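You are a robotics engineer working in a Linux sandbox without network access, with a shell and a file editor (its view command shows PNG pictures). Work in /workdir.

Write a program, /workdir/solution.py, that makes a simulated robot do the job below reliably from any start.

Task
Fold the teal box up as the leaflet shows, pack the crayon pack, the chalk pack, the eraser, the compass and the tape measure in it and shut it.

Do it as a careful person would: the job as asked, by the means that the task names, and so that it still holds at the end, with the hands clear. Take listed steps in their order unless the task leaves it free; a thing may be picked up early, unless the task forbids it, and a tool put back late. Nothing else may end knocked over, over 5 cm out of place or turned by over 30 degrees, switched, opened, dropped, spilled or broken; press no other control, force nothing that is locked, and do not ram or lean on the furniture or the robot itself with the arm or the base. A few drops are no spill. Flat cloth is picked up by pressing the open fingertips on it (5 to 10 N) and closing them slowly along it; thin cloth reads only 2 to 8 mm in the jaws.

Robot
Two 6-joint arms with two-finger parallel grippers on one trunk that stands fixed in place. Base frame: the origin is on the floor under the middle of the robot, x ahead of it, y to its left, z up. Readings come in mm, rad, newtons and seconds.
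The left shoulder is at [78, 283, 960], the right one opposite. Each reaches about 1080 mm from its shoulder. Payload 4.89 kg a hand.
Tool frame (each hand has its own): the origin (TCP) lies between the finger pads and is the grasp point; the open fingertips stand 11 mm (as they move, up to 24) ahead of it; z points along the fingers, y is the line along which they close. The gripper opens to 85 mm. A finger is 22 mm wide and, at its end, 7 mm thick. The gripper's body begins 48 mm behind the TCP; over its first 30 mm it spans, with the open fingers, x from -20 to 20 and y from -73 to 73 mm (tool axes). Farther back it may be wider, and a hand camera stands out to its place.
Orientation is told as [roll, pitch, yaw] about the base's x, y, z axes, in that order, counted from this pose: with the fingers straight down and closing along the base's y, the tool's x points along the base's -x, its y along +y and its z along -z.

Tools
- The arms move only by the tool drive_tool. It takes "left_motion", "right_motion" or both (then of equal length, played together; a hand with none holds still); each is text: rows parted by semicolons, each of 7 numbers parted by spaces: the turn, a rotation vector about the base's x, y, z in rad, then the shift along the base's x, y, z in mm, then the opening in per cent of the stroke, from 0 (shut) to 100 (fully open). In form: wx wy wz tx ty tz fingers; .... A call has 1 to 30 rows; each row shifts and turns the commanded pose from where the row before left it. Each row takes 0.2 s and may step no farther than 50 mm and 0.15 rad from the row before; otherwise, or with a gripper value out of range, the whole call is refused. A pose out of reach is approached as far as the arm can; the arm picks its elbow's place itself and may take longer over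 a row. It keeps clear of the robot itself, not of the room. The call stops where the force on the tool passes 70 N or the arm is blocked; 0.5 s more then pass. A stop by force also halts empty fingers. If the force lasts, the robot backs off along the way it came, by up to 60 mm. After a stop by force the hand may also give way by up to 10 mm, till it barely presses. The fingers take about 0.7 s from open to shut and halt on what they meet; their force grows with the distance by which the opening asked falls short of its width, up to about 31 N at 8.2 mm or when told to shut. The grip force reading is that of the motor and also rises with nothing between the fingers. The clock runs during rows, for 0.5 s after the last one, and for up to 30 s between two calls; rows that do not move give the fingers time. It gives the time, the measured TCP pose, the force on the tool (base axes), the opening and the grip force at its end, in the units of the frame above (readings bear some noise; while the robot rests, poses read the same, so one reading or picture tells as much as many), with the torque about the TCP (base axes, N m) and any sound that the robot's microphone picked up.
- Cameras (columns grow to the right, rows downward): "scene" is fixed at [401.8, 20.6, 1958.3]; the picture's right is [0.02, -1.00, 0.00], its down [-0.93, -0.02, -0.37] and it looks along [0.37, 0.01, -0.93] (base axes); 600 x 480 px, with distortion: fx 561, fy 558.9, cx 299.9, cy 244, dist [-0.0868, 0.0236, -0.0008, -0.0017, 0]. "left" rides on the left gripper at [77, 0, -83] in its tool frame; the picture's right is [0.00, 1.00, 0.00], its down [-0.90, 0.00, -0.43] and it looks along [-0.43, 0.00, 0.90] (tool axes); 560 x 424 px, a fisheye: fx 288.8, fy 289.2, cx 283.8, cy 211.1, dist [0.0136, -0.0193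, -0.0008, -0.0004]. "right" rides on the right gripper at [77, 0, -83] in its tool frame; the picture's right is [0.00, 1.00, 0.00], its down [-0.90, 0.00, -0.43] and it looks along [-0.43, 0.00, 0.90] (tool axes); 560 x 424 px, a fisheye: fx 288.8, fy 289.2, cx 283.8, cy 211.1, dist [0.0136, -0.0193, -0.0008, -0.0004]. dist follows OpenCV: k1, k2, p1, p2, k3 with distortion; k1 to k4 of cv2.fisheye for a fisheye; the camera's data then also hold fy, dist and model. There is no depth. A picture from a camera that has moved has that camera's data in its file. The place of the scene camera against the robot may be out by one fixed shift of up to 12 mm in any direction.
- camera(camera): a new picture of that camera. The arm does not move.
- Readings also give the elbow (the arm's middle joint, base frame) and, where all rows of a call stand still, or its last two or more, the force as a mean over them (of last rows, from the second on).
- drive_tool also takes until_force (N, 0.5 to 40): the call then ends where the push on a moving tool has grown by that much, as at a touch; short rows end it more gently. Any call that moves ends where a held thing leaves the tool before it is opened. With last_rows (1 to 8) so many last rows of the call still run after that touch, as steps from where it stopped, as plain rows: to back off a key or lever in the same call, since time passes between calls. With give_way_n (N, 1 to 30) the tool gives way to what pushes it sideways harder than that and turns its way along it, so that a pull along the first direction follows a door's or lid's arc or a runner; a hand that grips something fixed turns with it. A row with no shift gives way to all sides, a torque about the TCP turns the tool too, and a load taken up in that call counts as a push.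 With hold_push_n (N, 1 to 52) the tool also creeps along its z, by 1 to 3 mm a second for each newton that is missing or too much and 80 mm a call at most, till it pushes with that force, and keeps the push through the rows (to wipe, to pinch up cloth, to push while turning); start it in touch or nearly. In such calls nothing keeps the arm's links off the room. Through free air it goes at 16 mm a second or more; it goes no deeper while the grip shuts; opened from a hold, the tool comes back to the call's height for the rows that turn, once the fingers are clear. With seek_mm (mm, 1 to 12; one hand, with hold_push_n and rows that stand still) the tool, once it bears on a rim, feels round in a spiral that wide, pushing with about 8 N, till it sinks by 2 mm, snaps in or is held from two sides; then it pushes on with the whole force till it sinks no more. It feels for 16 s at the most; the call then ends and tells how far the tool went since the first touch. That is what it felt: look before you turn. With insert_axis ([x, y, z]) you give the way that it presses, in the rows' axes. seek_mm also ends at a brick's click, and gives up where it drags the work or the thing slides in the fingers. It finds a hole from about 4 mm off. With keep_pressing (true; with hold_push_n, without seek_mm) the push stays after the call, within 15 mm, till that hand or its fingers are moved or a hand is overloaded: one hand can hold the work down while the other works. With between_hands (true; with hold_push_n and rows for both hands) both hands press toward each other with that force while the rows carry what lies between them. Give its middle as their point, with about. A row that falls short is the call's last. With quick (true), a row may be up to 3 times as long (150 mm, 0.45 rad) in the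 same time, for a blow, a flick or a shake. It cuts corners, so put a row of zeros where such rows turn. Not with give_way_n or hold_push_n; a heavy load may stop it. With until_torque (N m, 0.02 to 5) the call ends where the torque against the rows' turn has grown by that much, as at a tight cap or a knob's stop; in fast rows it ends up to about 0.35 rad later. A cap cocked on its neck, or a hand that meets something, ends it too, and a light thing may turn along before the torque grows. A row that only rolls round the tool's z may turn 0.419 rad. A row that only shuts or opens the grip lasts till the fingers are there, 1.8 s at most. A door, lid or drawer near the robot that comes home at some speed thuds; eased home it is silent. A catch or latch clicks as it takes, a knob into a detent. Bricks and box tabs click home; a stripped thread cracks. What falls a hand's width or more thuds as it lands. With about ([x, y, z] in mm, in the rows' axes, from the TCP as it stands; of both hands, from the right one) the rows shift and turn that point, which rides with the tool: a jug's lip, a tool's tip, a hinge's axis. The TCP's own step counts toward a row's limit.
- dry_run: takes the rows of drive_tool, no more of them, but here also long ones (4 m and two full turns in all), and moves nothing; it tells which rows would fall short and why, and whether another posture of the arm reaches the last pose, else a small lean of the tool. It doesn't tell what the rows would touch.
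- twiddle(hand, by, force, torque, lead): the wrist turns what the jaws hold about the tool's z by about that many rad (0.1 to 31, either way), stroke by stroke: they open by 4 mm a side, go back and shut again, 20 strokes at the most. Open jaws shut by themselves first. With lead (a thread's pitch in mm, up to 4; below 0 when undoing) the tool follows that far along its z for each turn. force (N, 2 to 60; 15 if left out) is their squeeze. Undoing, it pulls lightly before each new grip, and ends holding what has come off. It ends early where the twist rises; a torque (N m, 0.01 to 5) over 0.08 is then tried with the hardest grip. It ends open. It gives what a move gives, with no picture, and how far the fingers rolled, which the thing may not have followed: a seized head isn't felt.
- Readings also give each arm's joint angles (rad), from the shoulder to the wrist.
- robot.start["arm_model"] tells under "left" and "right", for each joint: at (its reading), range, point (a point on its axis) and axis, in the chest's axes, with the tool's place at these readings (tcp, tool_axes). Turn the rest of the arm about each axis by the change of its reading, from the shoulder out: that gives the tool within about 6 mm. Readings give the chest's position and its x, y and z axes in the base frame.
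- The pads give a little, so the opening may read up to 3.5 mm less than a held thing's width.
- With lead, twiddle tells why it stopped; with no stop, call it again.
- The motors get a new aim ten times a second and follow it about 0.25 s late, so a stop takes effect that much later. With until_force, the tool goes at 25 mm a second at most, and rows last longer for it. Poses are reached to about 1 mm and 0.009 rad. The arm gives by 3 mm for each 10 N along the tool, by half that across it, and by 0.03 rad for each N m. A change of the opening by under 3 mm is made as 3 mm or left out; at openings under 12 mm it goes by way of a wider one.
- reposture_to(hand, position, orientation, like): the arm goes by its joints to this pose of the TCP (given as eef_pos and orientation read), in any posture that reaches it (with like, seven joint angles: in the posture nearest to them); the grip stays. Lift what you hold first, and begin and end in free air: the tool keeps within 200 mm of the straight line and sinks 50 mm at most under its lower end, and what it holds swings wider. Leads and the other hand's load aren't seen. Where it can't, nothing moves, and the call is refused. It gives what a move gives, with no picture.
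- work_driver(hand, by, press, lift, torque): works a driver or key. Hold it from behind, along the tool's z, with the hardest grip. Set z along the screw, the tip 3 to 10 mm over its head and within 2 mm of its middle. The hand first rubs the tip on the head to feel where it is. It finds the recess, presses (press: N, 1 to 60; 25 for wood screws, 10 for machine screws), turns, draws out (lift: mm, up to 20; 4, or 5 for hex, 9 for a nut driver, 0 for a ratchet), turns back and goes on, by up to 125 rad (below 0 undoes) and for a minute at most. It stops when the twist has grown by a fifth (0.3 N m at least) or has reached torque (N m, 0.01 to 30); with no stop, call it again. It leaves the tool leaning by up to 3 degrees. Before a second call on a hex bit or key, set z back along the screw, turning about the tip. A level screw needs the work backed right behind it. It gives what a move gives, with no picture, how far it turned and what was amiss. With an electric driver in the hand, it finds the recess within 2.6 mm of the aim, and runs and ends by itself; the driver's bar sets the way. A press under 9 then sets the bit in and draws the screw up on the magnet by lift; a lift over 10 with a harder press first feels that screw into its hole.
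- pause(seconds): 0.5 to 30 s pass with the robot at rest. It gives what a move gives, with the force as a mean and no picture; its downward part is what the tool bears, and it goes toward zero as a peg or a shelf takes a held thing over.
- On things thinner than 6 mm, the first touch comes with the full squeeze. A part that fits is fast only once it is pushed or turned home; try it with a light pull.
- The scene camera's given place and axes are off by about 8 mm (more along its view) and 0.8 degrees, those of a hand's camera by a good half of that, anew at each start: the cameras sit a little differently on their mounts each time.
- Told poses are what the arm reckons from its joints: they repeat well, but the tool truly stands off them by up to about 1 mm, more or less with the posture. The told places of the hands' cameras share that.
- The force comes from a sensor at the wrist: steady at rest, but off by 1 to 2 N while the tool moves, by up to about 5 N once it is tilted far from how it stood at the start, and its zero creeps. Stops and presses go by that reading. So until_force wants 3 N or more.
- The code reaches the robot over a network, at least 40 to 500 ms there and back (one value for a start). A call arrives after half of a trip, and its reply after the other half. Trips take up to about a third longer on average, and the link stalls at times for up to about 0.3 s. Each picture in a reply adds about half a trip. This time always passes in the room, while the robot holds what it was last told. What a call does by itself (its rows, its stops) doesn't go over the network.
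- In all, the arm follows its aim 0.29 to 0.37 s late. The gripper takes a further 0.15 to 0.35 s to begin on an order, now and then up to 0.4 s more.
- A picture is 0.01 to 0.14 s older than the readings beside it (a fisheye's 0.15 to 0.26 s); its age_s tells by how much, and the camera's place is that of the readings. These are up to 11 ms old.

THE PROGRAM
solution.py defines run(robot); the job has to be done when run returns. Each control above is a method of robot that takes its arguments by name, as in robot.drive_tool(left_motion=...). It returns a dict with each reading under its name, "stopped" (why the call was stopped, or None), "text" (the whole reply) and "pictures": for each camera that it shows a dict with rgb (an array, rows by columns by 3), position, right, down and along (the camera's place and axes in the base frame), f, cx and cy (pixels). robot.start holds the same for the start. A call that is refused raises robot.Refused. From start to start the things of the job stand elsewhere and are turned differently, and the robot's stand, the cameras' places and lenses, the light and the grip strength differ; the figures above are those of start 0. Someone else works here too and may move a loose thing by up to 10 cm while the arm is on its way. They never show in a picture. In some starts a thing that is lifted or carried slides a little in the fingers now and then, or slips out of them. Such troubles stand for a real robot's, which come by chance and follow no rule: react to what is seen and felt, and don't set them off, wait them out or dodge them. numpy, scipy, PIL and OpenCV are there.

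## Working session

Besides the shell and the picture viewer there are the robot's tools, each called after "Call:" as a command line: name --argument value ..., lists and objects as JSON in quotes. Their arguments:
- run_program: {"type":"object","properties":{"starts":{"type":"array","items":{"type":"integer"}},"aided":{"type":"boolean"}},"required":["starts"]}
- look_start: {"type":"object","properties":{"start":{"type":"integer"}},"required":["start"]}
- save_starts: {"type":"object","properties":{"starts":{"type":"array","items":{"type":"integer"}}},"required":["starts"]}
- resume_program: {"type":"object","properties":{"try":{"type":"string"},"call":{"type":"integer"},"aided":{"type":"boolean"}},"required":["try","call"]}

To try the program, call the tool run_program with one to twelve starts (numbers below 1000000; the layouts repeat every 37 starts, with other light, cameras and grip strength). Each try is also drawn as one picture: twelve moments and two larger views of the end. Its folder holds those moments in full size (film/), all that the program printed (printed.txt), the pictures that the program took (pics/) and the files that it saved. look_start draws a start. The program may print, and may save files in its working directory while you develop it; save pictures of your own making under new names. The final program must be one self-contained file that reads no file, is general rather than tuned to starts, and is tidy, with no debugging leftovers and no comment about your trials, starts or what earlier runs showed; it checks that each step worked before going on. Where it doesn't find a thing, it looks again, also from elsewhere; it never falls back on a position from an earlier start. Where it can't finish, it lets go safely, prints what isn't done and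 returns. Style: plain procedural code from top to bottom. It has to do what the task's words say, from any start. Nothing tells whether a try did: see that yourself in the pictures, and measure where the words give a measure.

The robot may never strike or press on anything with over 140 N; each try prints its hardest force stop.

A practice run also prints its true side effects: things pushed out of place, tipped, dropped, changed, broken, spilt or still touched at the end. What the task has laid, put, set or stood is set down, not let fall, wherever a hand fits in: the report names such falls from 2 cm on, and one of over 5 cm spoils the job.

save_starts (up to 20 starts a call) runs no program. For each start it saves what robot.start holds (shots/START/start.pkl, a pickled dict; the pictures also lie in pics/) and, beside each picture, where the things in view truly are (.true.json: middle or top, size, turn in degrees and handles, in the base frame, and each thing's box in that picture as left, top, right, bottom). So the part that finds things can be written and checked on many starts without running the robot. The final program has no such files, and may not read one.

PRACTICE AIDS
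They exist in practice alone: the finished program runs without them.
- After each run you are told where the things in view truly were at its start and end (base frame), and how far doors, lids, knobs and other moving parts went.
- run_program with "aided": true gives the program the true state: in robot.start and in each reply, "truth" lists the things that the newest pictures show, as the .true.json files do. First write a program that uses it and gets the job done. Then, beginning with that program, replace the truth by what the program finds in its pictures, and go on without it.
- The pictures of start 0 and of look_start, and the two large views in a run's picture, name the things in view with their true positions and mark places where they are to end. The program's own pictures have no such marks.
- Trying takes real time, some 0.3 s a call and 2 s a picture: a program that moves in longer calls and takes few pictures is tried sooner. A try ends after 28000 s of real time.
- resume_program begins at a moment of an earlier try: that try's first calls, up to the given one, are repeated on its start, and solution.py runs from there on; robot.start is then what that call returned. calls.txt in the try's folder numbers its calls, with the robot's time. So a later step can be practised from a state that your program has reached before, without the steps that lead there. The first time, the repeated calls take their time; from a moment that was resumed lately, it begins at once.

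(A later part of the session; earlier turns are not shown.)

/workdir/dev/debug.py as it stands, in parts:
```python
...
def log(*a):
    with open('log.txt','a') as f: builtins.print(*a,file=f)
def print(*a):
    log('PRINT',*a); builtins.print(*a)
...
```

```bash
cd /workdir; python3 - <<'E'
import glob,re,collections
# force at the holder and worker round the pry's inward push, and all force stops so far
for f in sorted(glob.glob('runs/0[56]*/log.txt')):
    for l in open(f):
        if '!!' in l and 'passed its limit' in l: print(f[5:16],l[:110].strip())
E
ls runs/067_start58/pics | sed -n 1,3p; ls runs/067_start58/pics | grep -E '^30[3-9]'
```

```text
062_start14 !! pry:790 stops so far: 1, the hardest at 70 N stopped in row 5 (right hand): the force on the tool passed
063_start25 !! shut_lid:1358  stopped in row 11 (left hand): the force on the tool passed its limit at 72 N (the reading
063_start25 !! shut_lid:1358  stopped in row 11 (left hand): the force on the tool passed its limit at 72 N (the reading
066_start41 !! drag:763  stopped in row 3 (left hand): the force on the tool passed its limit at 70 N (the readings are
067_start51 !! pry:816  stopped in row 5 (right hand): the force on the tool passed its limit at 70 N (the readings are
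000_left.json
000_left.png
000_right.json
304_left.json
304_left.png
309_right.json
309_right.png
```

```bash
cd /workdir; ls; ls dev src; wc -l src/*.py; cat src/g_pack.py
```

```text
dev
pics
runs
shots
solution.py
src
start0
v
dev:
P.py
__pycache__
avg.py
b
cam.py
debug.py
drops.pkl
edge.py
extra.py
extra_harness.py
extra_old_drop.py
geo.py
h
kin.py
l
lib.py
mont.py
room.py
scenes.pkl
st.py
sub.py
top.py
zoom.py

src:
a_head.py
b_shapes.py
c_see.py
d_move.py
e_look.py
f_fold.py
g_pack.py
h_shut.py
i_run.py
   43 src/a_head.py
  171 src/b_shapes.py
  155 src/c_see.py
  200 src/d_move.py
  143 src/e_look.py
  312 src/f_fold.py
  309 src/g_pack.py
  111 src/h_shut.py
   81 src/i_run.py
 1525 total
# ---------------------------------------------------------------- packing

# Where in the box each thing goes, lengthwise along u.
BERTHS = {"crayon pack": (-39, 45), "chalk pack": (-33, -13), "eraser": (-14, -48), "compass": (42, 41),
          "tape measure": (52, -13)}


def berth(q, du=0, dv=0, turned=0):
    rot, origin = frame(S.box)
    u, v = BERTHS[q["name"]]
    x, y, _ = origin + rot @ (u * S.flip + du, v + dv, 0)
    return place(q["name"], x, y, S.box["yaw"] + turned, 3.0, q["lie"])


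def slack(q):
    """How far a thing keeps inside the space that the lid, its wings and its flap will leave."""
    rot, origin = frame(S.box)
    u, v, z = ((body(q) - origin) @ rot).T
    return np.min([90 - abs(u), v + 63, 71 - v, 50 - z])


def inside(q):
    return q is not None and slack(q) > -2


def obstacles(but=None):
    points = np.vstack([rim_points(S.box), bodies(but)])
    return points[points[:, 2] > TABLE + 5]


def room(stop, points):
    """How far the gripper, with its camera, keeps from the points at a waypoint."""
    x, y, z = ((points - stop[0]) @ stop[1]).T
    up = 22 - z
    half = np.interp(up, [32, 38, 95, 105], [11, 20, 20, 45])
    wide = stop[2] / 2 + np.interp(up, [0, 25, 38, 45, 72], [7, 11, 21, 28, 42])
    return np.max([abs(y) - wide, -x - half, x - half - 65 * (up > 85), -up], axis=0).min()


def skyline(a, b, but=None):
    """The height of the tallest obstacle near the way between two places."""
    points = obstacles(but)
    near = np.linalg.norm(points[:, None, :2] - np.linspace(a[:2], b[:2], 15), axis=2).min(1) < 90
    return points[near, 2].max(initial=TABLE + 20) - TABLE


def alike(q):
    """The poses in which a thing lies just as it does in this one."""
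    turns = [Rotation.from_matrix(frame(q)[0] @ turn(Z * a)) for a in range(0, 360, 15 if is_round(q) else 180)]
    return [{**q, **dict(zip(("yaw", "pitch", "roll"), r.as_euler("ZYX", degrees=True)))} for r in turns]


def readings(q):
    """A block that leans far over can be taken as lying flat or as standing on its side."""
    if is_round(dict(q, lie=0)) or abs(q["roll"]) < 25:
        return [q]
    rot, origin = frame(q)
    over = dict(q, lie=1 - q["lie"], roll=q["roll"] - 90 * np.sign(q["roll"]))
    x, y, z = origin + (rot[:, 2] * size(q)[2] - frame(over)[0][:, 2] * size(over)[2]) / 2
    return sorted([q, dict(over, x=x, y=y, z=z - TABLE)], key=lambda reading: reading["lie"])


def too_tall(q):
    return size(q)[2] > 40


def grips(q):
    """The ways to grip a thing: turned on it, off its middle by a share, leaning, and how far above its underside."""
    ways = [(0, 0)]
    if not is_round(q):
        ways += [(0, share) for share in (-0.18, -0.09, 0.09, 0.18)]
        ways += [(90, share) for share in (-0.35, 0, 0.35) if size(q)[0] < 70]
    return [(across, off, pitch, rise) for across, off in ways for pitch in range(-30, 31, 6) for rise in (2, 7, 11)]


def holding(q, grip, play=0):
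    """The waypoint at which the jaws stand round a thing, with that much play."""
    across, off, pitch, rise = grip
    length, width = size(q)[1::-1] if across else size(q)[:2]
    point = turn(Z * across) @ (off * length, 0, max(rise, size(q)[2] - 22) + 11 * abs(sin(pitch)))
    return *tip(point, turn(Z * across) @ turn(V * pitch) @ DOWN, width, q=q)[:2], width + play


def ease(hand, q, grip, points):
    """How well a grip suits, by room, reach and the turn of the wrist. Below 0 it can't be done."""
    stop = point, axes, width = holding(q, grip, 6)
    corners = np.array([(11, width / 2 + 7, 0), (20, width / 2 + 42, -72), (102, 40, -105)]) + Z * ahead(width - 6)
    lowest = point[2] - TABLE - (corners @ abs(axes[2])).max()
    free, reach, turned = room(stop, points), spare(hand, point, axes), abs(twist(hand, stop))
    barred = free < 0 or reach < -50 or lowest < min(3, q["z"]) + 0.5
    return 11 + min(free, 8) + min(reach - 15, 0) / 8 - turned / 90 - 20 * barred - 99 * (turned > 135)


def easiest(hand, poses, grip, points):
    return max(((ease(hand, q, grip, points), q) for q in poses), key=lambda pair: pair[0])


def choose_way(q, goal):
    """The hand, the thing's pose and the grip that suit it here and at the goal; None if there is no room."""
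    points, here, there, ways = obstacles(q["name"]), alike(q), alike(goal), []
    for hand in HANDS:
        for grip in grips(q):
            start, seen = easiest(hand, here, grip, points)
            if start > 0:
                cost = abs(grip[1]) * 12 + abs(grip[2]) / 12 + grip[3] / 2 + q["y"] * (hand == "right") / 100
                ways.append((start + easiest(hand, there, grip, points)[0] - cost, (hand, seen, grip)))
    return max(ways, key=lambda way: way[0], default=(0, None))[1]


def spot_in_box(hand, q, grip, anywhere):
    """The best free spot about the thing's berth, or anywhere in the box; None if there is none."""
    rest, points, spots = bodies(q["name"]), obstacles(q["name"]), []
    steps = range(-120, 121, 5) if anywhere else range(-8, 9, 2)
    turns = [0, 90] if anywhere and not is_round(q) else [0]
    for spot in (berth(q, du, dv, turned) for du in steps for dv in steps for turned in turns):
        margins = np.array([slack(spot), gap(spot, rest)])
        if margins.min() > 0:
            fits, spot = easiest(hand, alike(spot), grip, points)
            if fits > 0:
                spots.append((min(fits, 14) + np.minimum(margins, 3).sum() - apart(spot, berth(q)) / 2, spot))
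    return max(spots, key=lambda spot: spot[0], default=(0, None))[1]


def spot_on_table(hand, q, grip):
    """A free spot well away from the box, within the stretch of the table on which the things lay."""
    def worth(spot):
        away = min(gap(spot, rest), clearance(S.box, ELBOW_ROOM, body(spot)), 35)
        return away - apart(spot, q) / 50 + min(spare(hand, frame(spot)[1] + Z * 25, DOWN), 0) / 4

    rest = bodies(q["name"])
    xs, ys = np.linspace(*S.stretch, 24).T
    spot = max((place(q["name"], x, y, lie=q["lie"]) for x in xs[1::4] for y in ys), key=worth)
    if too_tall(q):
        # Set down aslant, it settles on its broad face.
        spot.update(roll=40.0, z=6.0)
    return easiest(hand, alike(spot), grip, obstacles(q["name"]))[1]


def plan_move(q, anywhere=False):
    """The hand, the thing's pose, the grip and the spot for its next move; None if there is no room for that."""
    way = next(filter(None, (choose_way(each, berth(each)) for each in readings(q))), None)
    spot = way and (spot_on_table(*way) if too_tall(way[1]) else spot_in_box(*way, anywhere))
    return spot and (*way, spot)


def inspect(guess):
    """Look for a thing round a place, and measure it from straight above; None if it is not there."""
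    hand = HANDS[bool(guess["y"] < 0)]
    park(other(hand))
    above = np.array([guess["x"], guess["y"], TABLE + 205])
    axes = turn(Z * (80 if hand == "left" else -80)) @ DOWN
    for q in sightings(view(hand, (above, DOWN, 0), 150), guess, 140):
        above = np.array([q["x"], q["y"], TABLE]) - 62 * axes[:, 0]
        above[2] += max(115, skyline(above, frame(q)[1]) + 60)
        q = measure([view(hand, (above + side * axes[:, 1], axes, 0), 150 * (side < 0)) for side in (-25, 25)], q)
        if q:
            return q
    return None


def take_stock(name=None):
    """Look over the whole table for the named thing and for all that are not in the box."""
    park()
    scene = snap("scene")
    for each, q in S.things.items():
        if each == name or not inside(q):
            S.things[each] = survey(scene, each) or q


def locate(name):
    """Find a thing where it was last seen, or else where the scene camera shows it, or else anywhere."""
    q = S.things[name] and inspect(S.things[name])
    if not q:
        take_stock(name)
        for guess in filter(None, [S.things[name], *(place(name, 800, y) for y in range(-500, 501, 200))]):
            q = inspect(guess)
            if q:
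                break
        else:
            raise Trouble(f"the {name} was not found")
    S.things[name] = q
    return q


def held(hand, q, grip):
    return abs(S.reply[hand + "_opening"] - holding(q, grip)[2]) < 5


def pick(hand, q, grip):
    """Grip a thing. Tells whether it is in the jaws."""
    park(other(hand))
    play = 6 + np.clip(2 * room(holding(q, grip, 6), obstacles(q["name"])) - 2, 0, 8)
    stop = eased(hand, holding(q, grip, play))
    travel(hand, backed(stop, 70), skyline(S.aim[hand][0], stop[0]) + 60)
    go(hand, *[backed(stop, 55)] * 3)
    settle(hand)
    if not go(hand, stop, until_force=8):
        go(hand, *[(*stop[:2], 0)] * 3)
        if held(hand, q, grip):
            return True
        go(hand, stop)
    go(hand, backed(S.aim[hand], 70))
    return False


def put(hand, q, grip, goal):
    """Carry what the hand holds to the goal and set it down. It stays in the hand if the box has no room for it."""
    point, axes, width = holding(goal, grip)
    hang = max(holding(p, grip)[0][2] - body(p)[:, 2].min() for p in (q, goal))
    S.carrying = True
    travel(hand, (point, axes, 0), skyline(S.aim[hand][0], point, q["name"]) + hang + 20, step=30)
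    settle(hand)
    if held(hand, q, grip):
        go(hand, (point - Z * 5, axes, 0), until_force=5)
    S.carrying = False
    at = pose(hand)[0]
    if not held(hand, q, grip):
        S.things[q["name"]] = place(q["name"], *at[:2])
        return False
    if at[2] > point[2] + 12 and inside(goal):
        return False
    S.things[q["name"]] = goal
    go(hand, *[(*S.aim[hand][:2], max(width, S.reply[hand + "_opening"]) + 6)] * 2)
    go(hand, backed(S.aim[hand], 60))
    return True


def check_box(hand):
    """Look into the box; the names of the things that lie in it where they were left."""
    park(other(hand))
    pic, names = look(hand, 0), []
    for name, left in S.things.items():
        q = inside(left) and find_thing(pic, left, 20)
        if q and inside(q) and apart(q, left) < 8:
            names.append(name)
            S.things[name] = left if tilt(left) else q
    return names


def put_away(name):
    """Move a thing to a free spot on the table. Tells whether there was room to grip it."""
    q = locate(name)
    way = choose_way(q, q)
    if way and pick(*way):
        S.laid.discard(name)
        put(*way, spot_on_table(*way))
    return way is not None


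def make_room(q):
    """Take away a thing that keeps this one from being gripped or from its berth. Tells whether there was one."""
    for name in reversed(BERTHS):
        if S.things[name] and name != q["name"]:
            neighbour, S.things[name] = S.things[name], None
            helps = plan_move(q)
            S.things[name] = neighbour
            if helps and put_away(name):
                return True
    return False


def pack(name):
    """Put a thing in the box. If it has been moved, slips or does not fit in, find it and take it up again."""
    for attempt in range(9):
        q = locate(name)
        if inside(q) and name in S.laid and not tilt(q) and apart(q, berth(q)) < 12:
            return
        way = plan_move(q)
        if not way and attempt < 5 and make_room(q):
            check_box(S.front)
            continue
        way = way or plan_move(q, anywhere=True)
        if not way and inside(q):
            S.laid.add(name)
            return
        if not way:
            raise Trouble(f"there is no room to move the {name}")
        hand, q, grip, spot = way
        S.laid.discard(name)
        if not pick(hand, q, grip):
            take_stock()
        elif put(hand, q, grip, spot) and inside(spot):
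            S.laid.add(name)
        elif held(hand, q, grip):
            put(hand, q, grip, spot_on_table(hand, q, grip))
        if name in check_box(hand) and name in S.laid:
            return
    raise Trouble(f"the {name} could not be put in the box")


def pack_all():
    S.flip = -1 if S.work["y"] > 0 else 1
    for _ in range(5):
        there = check_box(S.front)
        missing = [name for name in BERTHS if name not in there or name not in S.laid]
        if not missing:
            return
        for name in missing:
            pack(name)
    if S.laid != set(BERTHS):
        raise Trouble("not all things are in the box")


def clear_away():
    """Move any thing that has come to lie too near the box back to the side."""
    for name in list(THINGS) * 2:
        if S.things[name] and clearance(S.box, ELBOW_ROOM, body(S.things[name])) < 2:
            put_away(name)
    park()
```

```bash
cd /workdir; cat src/f_fold.py
```

```text
# ---------------------------------------------------------------- folding

# The far half of the flat box's outline, and of the room that the fingers need round it.
BLANK = [(96, -181), (103, -134), (150, -134), (150, 127), (138, 250), (97, 266), (81, 306)]
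ELBOW_ROOM = [(16, -210), (16, -181), *BLANK[:3], (180, -45), (180, 45), (150, 127), (170, 190), (170, 235),
              *BLANK[4:], (16, 306), (16, 338)]


def clearance(q, half, points):
    """How far the points keep from an outline round the box, given by its far half."""
    rot, origin = frame(q)
    ring = (np.vstack([half, np.array(half[::-1]) * (-1, 1)]) @ rot[:2, :2].T + origin[:2]).astype(np.float32)
    return min((-cv2.pointPolygonTest(ring, (float(x), float(y)), True) for x, y, _ in points), default=99)


def between(a, b, t):
    return {**a, **{key: a[key] + (b[key] - a[key]) * t for key in ("x", "y", "yaw")}}


def choose_place():
    """Where to fold: square to the robot, in reach of both arms, with room for the fingers all round."""
    points = bodies()

    def worth(q):
        way = min(clearance(between(S.box, q, t), BLANK, points) for t in (0.3, 0.6))
        return min(clearance(q, ELBOW_ROOM, points), way + 8, 22) - abs(q["y"] * q["mirror"] + 30) / 25 + q["x"] / 8

    return max((dict(S.box, x=min(S.box["x"], 770 - 0.3 * max(0, y - 50)) - back, y=y * S.box["mirror"], yaw=0.0)
                for y in range(-130, 121, 5) for back in (0, 10, 20)), key=worth)


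def drag(goal):
    """Take the flat box by its two ends, between a fingertip of each hand, and slide it to the goal."""
    count = 3 + int(np.hypot(goal["x"] - S.box["x"], goal["y"] - S.box["y"]) / 12 + abs(goal["yaw"] - S.box["yaw"]) / 3)
    way = [between(S.box, goal, t) for t in np.linspace(0, 1, count)]
    ends = {S.front: [(-25, -178), (0, -178), (25, -178), (56, -181), (86, -178), (122, -133.7)],
            S.back: [(-25, 306.5), (0, 306.5), (25, 306.5), (50, 306.5), (70, 306.5), (117, 256)]}

    def worth(hand, u, v):
        spots = [(frame(q)[0] @ (u, v + 9 * np.sign(v), 0) + frame(q)[1])[:2] for q in way]
        free = np.linalg.norm(bodies()[:, None, :2] - spots, axis=2).min(initial=30)
        return free - max(0, 20 - spare(hand, np.append(spots[0], TABLE + 22), DOWN)) - abs(u) / 20

    def stop(hand, q, gap, z):
        u, v = chosen[hand]
        return touch(np.array([u, v + gap * np.sign(v), z]), lean(hand, 0, -12), -V * np.sign(v), -Z, q=q)

    chosen = {hand: max(ends[hand], key=lambda end: worth(hand, *end)) for hand in HANDS}
    move({hand: [raised(S.aim[hand]), stop(hand, S.box, 5, 90)] for hand in HANDS})
    feel_down({hand: stop(hand, S.box, 5, 6) for hand in HANDS})
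    move({hand: [*[stop(hand, S.box, 5, z) for z in (3.5, 2, 0.5, -1, -2, -2)], stop(hand, S.box, 0, -2),
                 *[stop(hand, q, -3.5, -2) for q in (way[0], *way, goal, goal)]] for hand in HANDS})
    S.box = between(S.box, goal, 1)
    move({hand: [stop(hand, S.box, 3, z) for z in (-1, 1, 15, 105)] for hand in HANDS})


def square_up():
    """Bring the box to its working place."""
    for _ in range(5):
        off = np.hypot(S.box["x"] - S.work["x"], S.box["y"] - S.work["y"])
        if off < 6 and abs(S.box["yaw"]) < 2:
            return
        drag(S.work)
        look(S.front, -60)
    if off > 20 or abs(S.box["yaw"]) > 8:
        raise Trouble("the box could not be slid into reach")


def pin(hand, u, v, push, own, seen_from):
    """Hold the box down with one hand, and look with the other where that has left it."""
    for _ in range(3):
        before = S.box
        hold(hand, np.array([u, v, 3]), push, own)
        look(other(hand), seen_from)
        if apart(S.box, before) < 15:
            return
        let_go(hand)
        look(other(hand), seen_from)
        if S.box["inner wall"] < 5:
            square_up()
    raise Trouble("the box does not stay in place")


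def pin_floor(hand):
    """Have this hand hold the box's floor down, unless it does so already."""
    if S.holder == other(hand):
        let_go(other(hand))
        aside(other(hand))
    if S.holder is None and hand == S.front:
        pin(hand, 0, -15, 25, 30, 120)
    elif S.holder is None:
        pin(hand, 0, 45, 30, 35, -60)


def pry(hand, crease, out, length, axes, deepest, push=23):
    """Start the crease of a flat panel: press on its edge and take the edge up by friction."""
    def at(r, z):
        return touch(crease + out * r + Z * z, axes, -out, -Z)

    enter(hand, at(length + 6, 5))
    zero = force(hand)
    go(hand, *[at(length + 6, z) for z in (3, 1.5, 0, -1, -2, -2)])
    low = max(deepest, min(0, -2 - (4 - (force(hand) - zero)[2]) / 3))
    go(hand, *[at(length + 6, low)] * 2, at(length, low), at(length - 4, low), at(length - 8, low))
    for _ in range(4):
        missing = push - (force(hand) - zero) @ out
        if missing < 3:
            break
        go(hand, shifted(S.aim[hand], -out * min(5, missing / 2)))
    r, start = length - push / 2.9, S.aim[hand]
    go(hand, *[shifted(start, r * (Z * sin(a) - out * (1 - cos(a)))) for a in np.linspace(6, 54, 9)])
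    go(hand, shifted(S.aim[hand], (out * cos(54) + Z * sin(54)) * 16), at(length + 8, 30))


def bend(hand, crease, out, length, axes, start, over, dwell):
    """Get under a panel that stands at the start angle, and bend it well over so that it keeps its fold."""
    def at(a, ahead=0):
        r = length if a <= 60 else length - 8
        reach = r * cos(a) + 1.5 * sin(a) + (-ahead if a <= 60 else 8 * max(0, cos(a)))
        z = max(0.3, 1.5 + r * sin(a) - 1.5 * cos(a) - (9 if a <= 60 else 0))
        return touch(crease + out * reach + Z * z, axes, -out, -Z)

    first = min(60, max(8, start - 15))
    enter(hand, at(first, -8), *[at(a, 3) for a in (*np.arange(first, 60, 6), *np.linspace(60, over, 9))])
    wait(dwell)
    go(hand, *[at(a) for a in np.linspace(over, 45, 6)], at(45, -8), raised(at(45, -8)))


def fold(hand, name, along, length, axes, wanted, over, dwell, seen_from):
    """Fold a flat panel up till it rests at the wanted angle or more."""
    _, _, crease, out = PANELS[name]
    crease, ears = crease * (1, 1, 0) + along, [n for n in PANELS if PANELS[n][1] == name and "ear" in n.split()]
    # Beyond the table's edge a fingertip finds no support, so later tries keep it from going deep.
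    for deepest in (-5, -0.5, 0.3, -1.2, -5):
        if S.box[name] >= wanted:
            return
        if S.box[name] < 12:
            pry(hand, crease, out, length, axes, deepest)
            S.box[name] = 22.0
            look(hand, seen_from)
            S.box[name] = 22.0
        elif S.box[name] > wanted - 20:
            over, dwell = min(over + 4, 170), dwell * 1.5
        bend(hand, crease, out, length, axes, S.box[name], over, dwell)
        S.box[name] = wanted + 4.0
        look(hand, seen_from, {name: range(0, 112, 4), **{n: range(-36, 1, 4) for n in ears}})
    if S.box[name] < wanted:
        raise Trouble(f"the {name} does not keep its fold")


def fold_sides():
    worker = S.front if S.box["y"] * S.box["mirror"] < 10 else S.back
    v, seen_from = (-15, -60) if worker == S.front else (15, 120)
    pin(other(worker), -10, -v, 45, 30, seen_from)
    for end, su in SIDES:
        fold(worker, end + " side", V * v, 48.5, lean(worker, 25), 83, 158 + 2 * su, 10, seen_from)


def bend_ear(hand, su, sv, over, dwell):
    """Swing an ear in with the very fingertip, low down and rising, so that its side stays upright."""
    crease = np.array([su * 101.3, -75 if sv < 0 else 71.5, 0])

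    def at(a):
        ear, inward = sv * V * cos(a) - su * U * sin(a), -sv * V * sin(a) - su * U * cos(a)
        axes = lean(hand, 8 + 7 * max(0, sin(a)), 5 * su * cos(a))
        return touch(crease + ear * 42 - inward * 1.5 + Z * np.interp(a, [-20, 70], [20, 27]), axes, inward)

    first = S.box[("far" if su > 0 else "near") + (" front ear" if sv < 0 else " back ear")]
    enter(hand, at(first - 24), *[at(a) for a in np.linspace(first - 10, over, 17)])
    wait(dwell)
    go(hand, *[at(a) for a in np.linspace(over, 60, 5)], raised(at(60)))


def fold_ears(hand):
    """Turn in the two ears on this hand's end of the box."""
    which, sv, over, seen_from = (" front ear", -1, 157, -60) if hand == S.front else (" back ear", 1, 153, 120)
    for attempt in range(4):
        todo = [(end + which, su) for end, su in SIDES if S.box[end + which] < 76]
        if not todo:
            return
        for name, su in todo:
            bend_ear(hand, su, sv, over + 2 * attempt, 3 + 2 * attempt)
            S.box[name] = 86.0
        look(hand, seen_from, {name: range(-32, 115, 4) for name, _ in todo})
    raise Trouble(f"the{which}s do not keep their fold")


def fold_all_ears():
    first = S.holder or S.front
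    for holder in (first, other(first)):
        pin_floor(holder)
        fold_ears(other(holder))


def true_sides():
    """Nudge the sides upright, so that the inner wall fits between them."""
    axes = lean(S.front, 25)
    for _ in range(3):
        todo = [(end, su) for end, su in SIDES if abs(S.box[end + " side"] - 89.5) > 2.5]
        if not todo:
            return
        for end, su in todo:
            way = U * su * (-1 if S.box[end + " side"] < 89.5 else 1)
            wall = np.array([su * 101.8, -5, 36]) - way * 1.2
            stops = [touch(wall - way * gap, axes, way, -Z) for gap in (16, 7, 0, 0, 0, 12)]
            enter(S.front, *stops, raised(stops[-1]))
            S.box[end + " side"] = 89.5
        look(S.front, -60)


def crease_front():
    """Fold the inner wall over while the front wall lies flat, so that its crease is the softer one. Lift by it."""
    def grip(a, width):
        way = S.box["inner wall"] + 0.6 * a
        point = np.array([0, -78.2 - 54.8 * cos(a) - 24 * cos(way), 1.5 + 54.8 * sin(a) + 24 * sin(way)])
        return tip(point, lean(S.front, 90 - way), width)

    fold(S.front, "inner wall", 0, 45, lean(S.front, yaw=90), 64, 150, 2, -90)
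    for _ in range(3):
        enter(S.front, shifted(grip(0, 40), Z * 35), grip(0, 40), *[grip(0, 0)] * 3)
        go(S.front, *[grip(a, 0) for a in (10, 20, 30, 40, 50, 58, 58, 58, 45, 32)])
        go(S.front, grip(32, 40))
        go(S.front, shifted(S.aim[S.front], Z * 50))
        S.box["front wall"] = 25.0
        look(S.front, -90, {"front wall": range(0, 50, 4)})
        if S.box["front wall"] > 8:
            return
    raise Trouble("the front wall could not be lifted")


def jaws(v, z, width, own):
    """The front hand's waypoint near the front wall's far end, with the tip of its outer pad at v and z."""
    return tip((75, v, z), lean(S.front, own), width, -1)


def roll_over():
    """Raise the front wall with the outer finger; curl the inner wall over the ears and down with the other."""
    rise = [jaws(-78.2 - 43 * cos(a) - 1.5 * sin(a), 1.5 + 43 * sin(a), 70, 38 + a / 10)
            for a in (17, 30, 45, 60, 75, 94, 94)]
    enter(S.front, jaws(-142, 14, 70, 40), *rise, height=130)
    for width, own, z in ((62, 47, 44), (54, 47, 44), (47, 47, 44), (41, 44, 39), (37, 38, 35), (33, 30, 31),
                          (28, 22, 29), (23, 14, 28), (18, 7, 22), (14, 0, 14)):
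        go(S.front, (*S.aim[S.front][:2], width))
        go(S.front, jaws(-80 + own / 15, z, width, own))


def bear_down(hand, push):
    """Lower a hand that rests on something, step by step, till it presses with that force."""
    for _ in range(7):
        missing = push - force(hand)[2]
        if missing > 2:
            go(hand, shifted(S.aim[hand], -Z * min(9, missing / 1.6)))


def press_home():
    """Press on the rolled wall's top with one hand, and pinch it square with the other till the tabs click."""
    def pinch(width, rows=3):
        go(S.front, *[(*jaws(-79.7, 14, 9, 0)[:2], width)] * rows)

    def over(v):
        return touch((-50, v, 56), lean(S.back, 19, -14), -Z, V)

    pinch(0)
    let_go(S.back, 110)
    S.clicks = 0
    go(S.back, shifted(over(-67.5), Z * 30))
    for push, v in ((26, -67.5), (32, -66), (22, -68), (38, -64.5)):
        go(S.back, over(v))
        pinch(0, 8)
        for width in (13, 0) * 4:
            if not S.clicks:
                bear_down(S.back, push)
                pinch(width)
        if S.clicks:
            pinch(60)
            bear_down(S.back, 45)
            break
    let_go(S.back)
    pinch(60)
    go(S.front, raised(S.aim[S.front], 130))
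    aside(S.back)


def fold_front():
    fast = {"front wall": 89.5, "wall top": 92.0, "inner wall": 87.5, "far front ear": 89.5, "near front ear": 89.5}
    sprung = {"front wall": 52.0, "wall top": 38.0, "inner wall": 83.0}
    pin_floor(S.back)
    true_sides()
    if S.box["front wall"] <= 8:
        crease_front()
    for _ in range(3):
        roll_over()
        press_home()
        S.box.update(fast if S.clicks else sprung)
        pic = look(S.front, -60)
        if merit(pic, {**S.box, **fast}) > merit(pic, {**S.box, **sprung}):
            S.box.update(fast)
            return
        S.box.update(sprung)
        pin_floor(S.back)
        true_sides()
    raise Trouble("the tabs are not in their slots")


def fold_wings_and_flap():
    pin(S.front, 0, 160, 40, 35, 270)
    for end, su in SIDES:
        fold(S.back, end + " wing", V * 212, 40.5, lean(S.back, 25), 92.5, 166.5 + 1.5 * su, 8, 270)
    fold(S.back, "flap", 0, 40.5, lean(S.back, yaw=-90), 33, 90, 0, 270)
    let_go(S.front)
```

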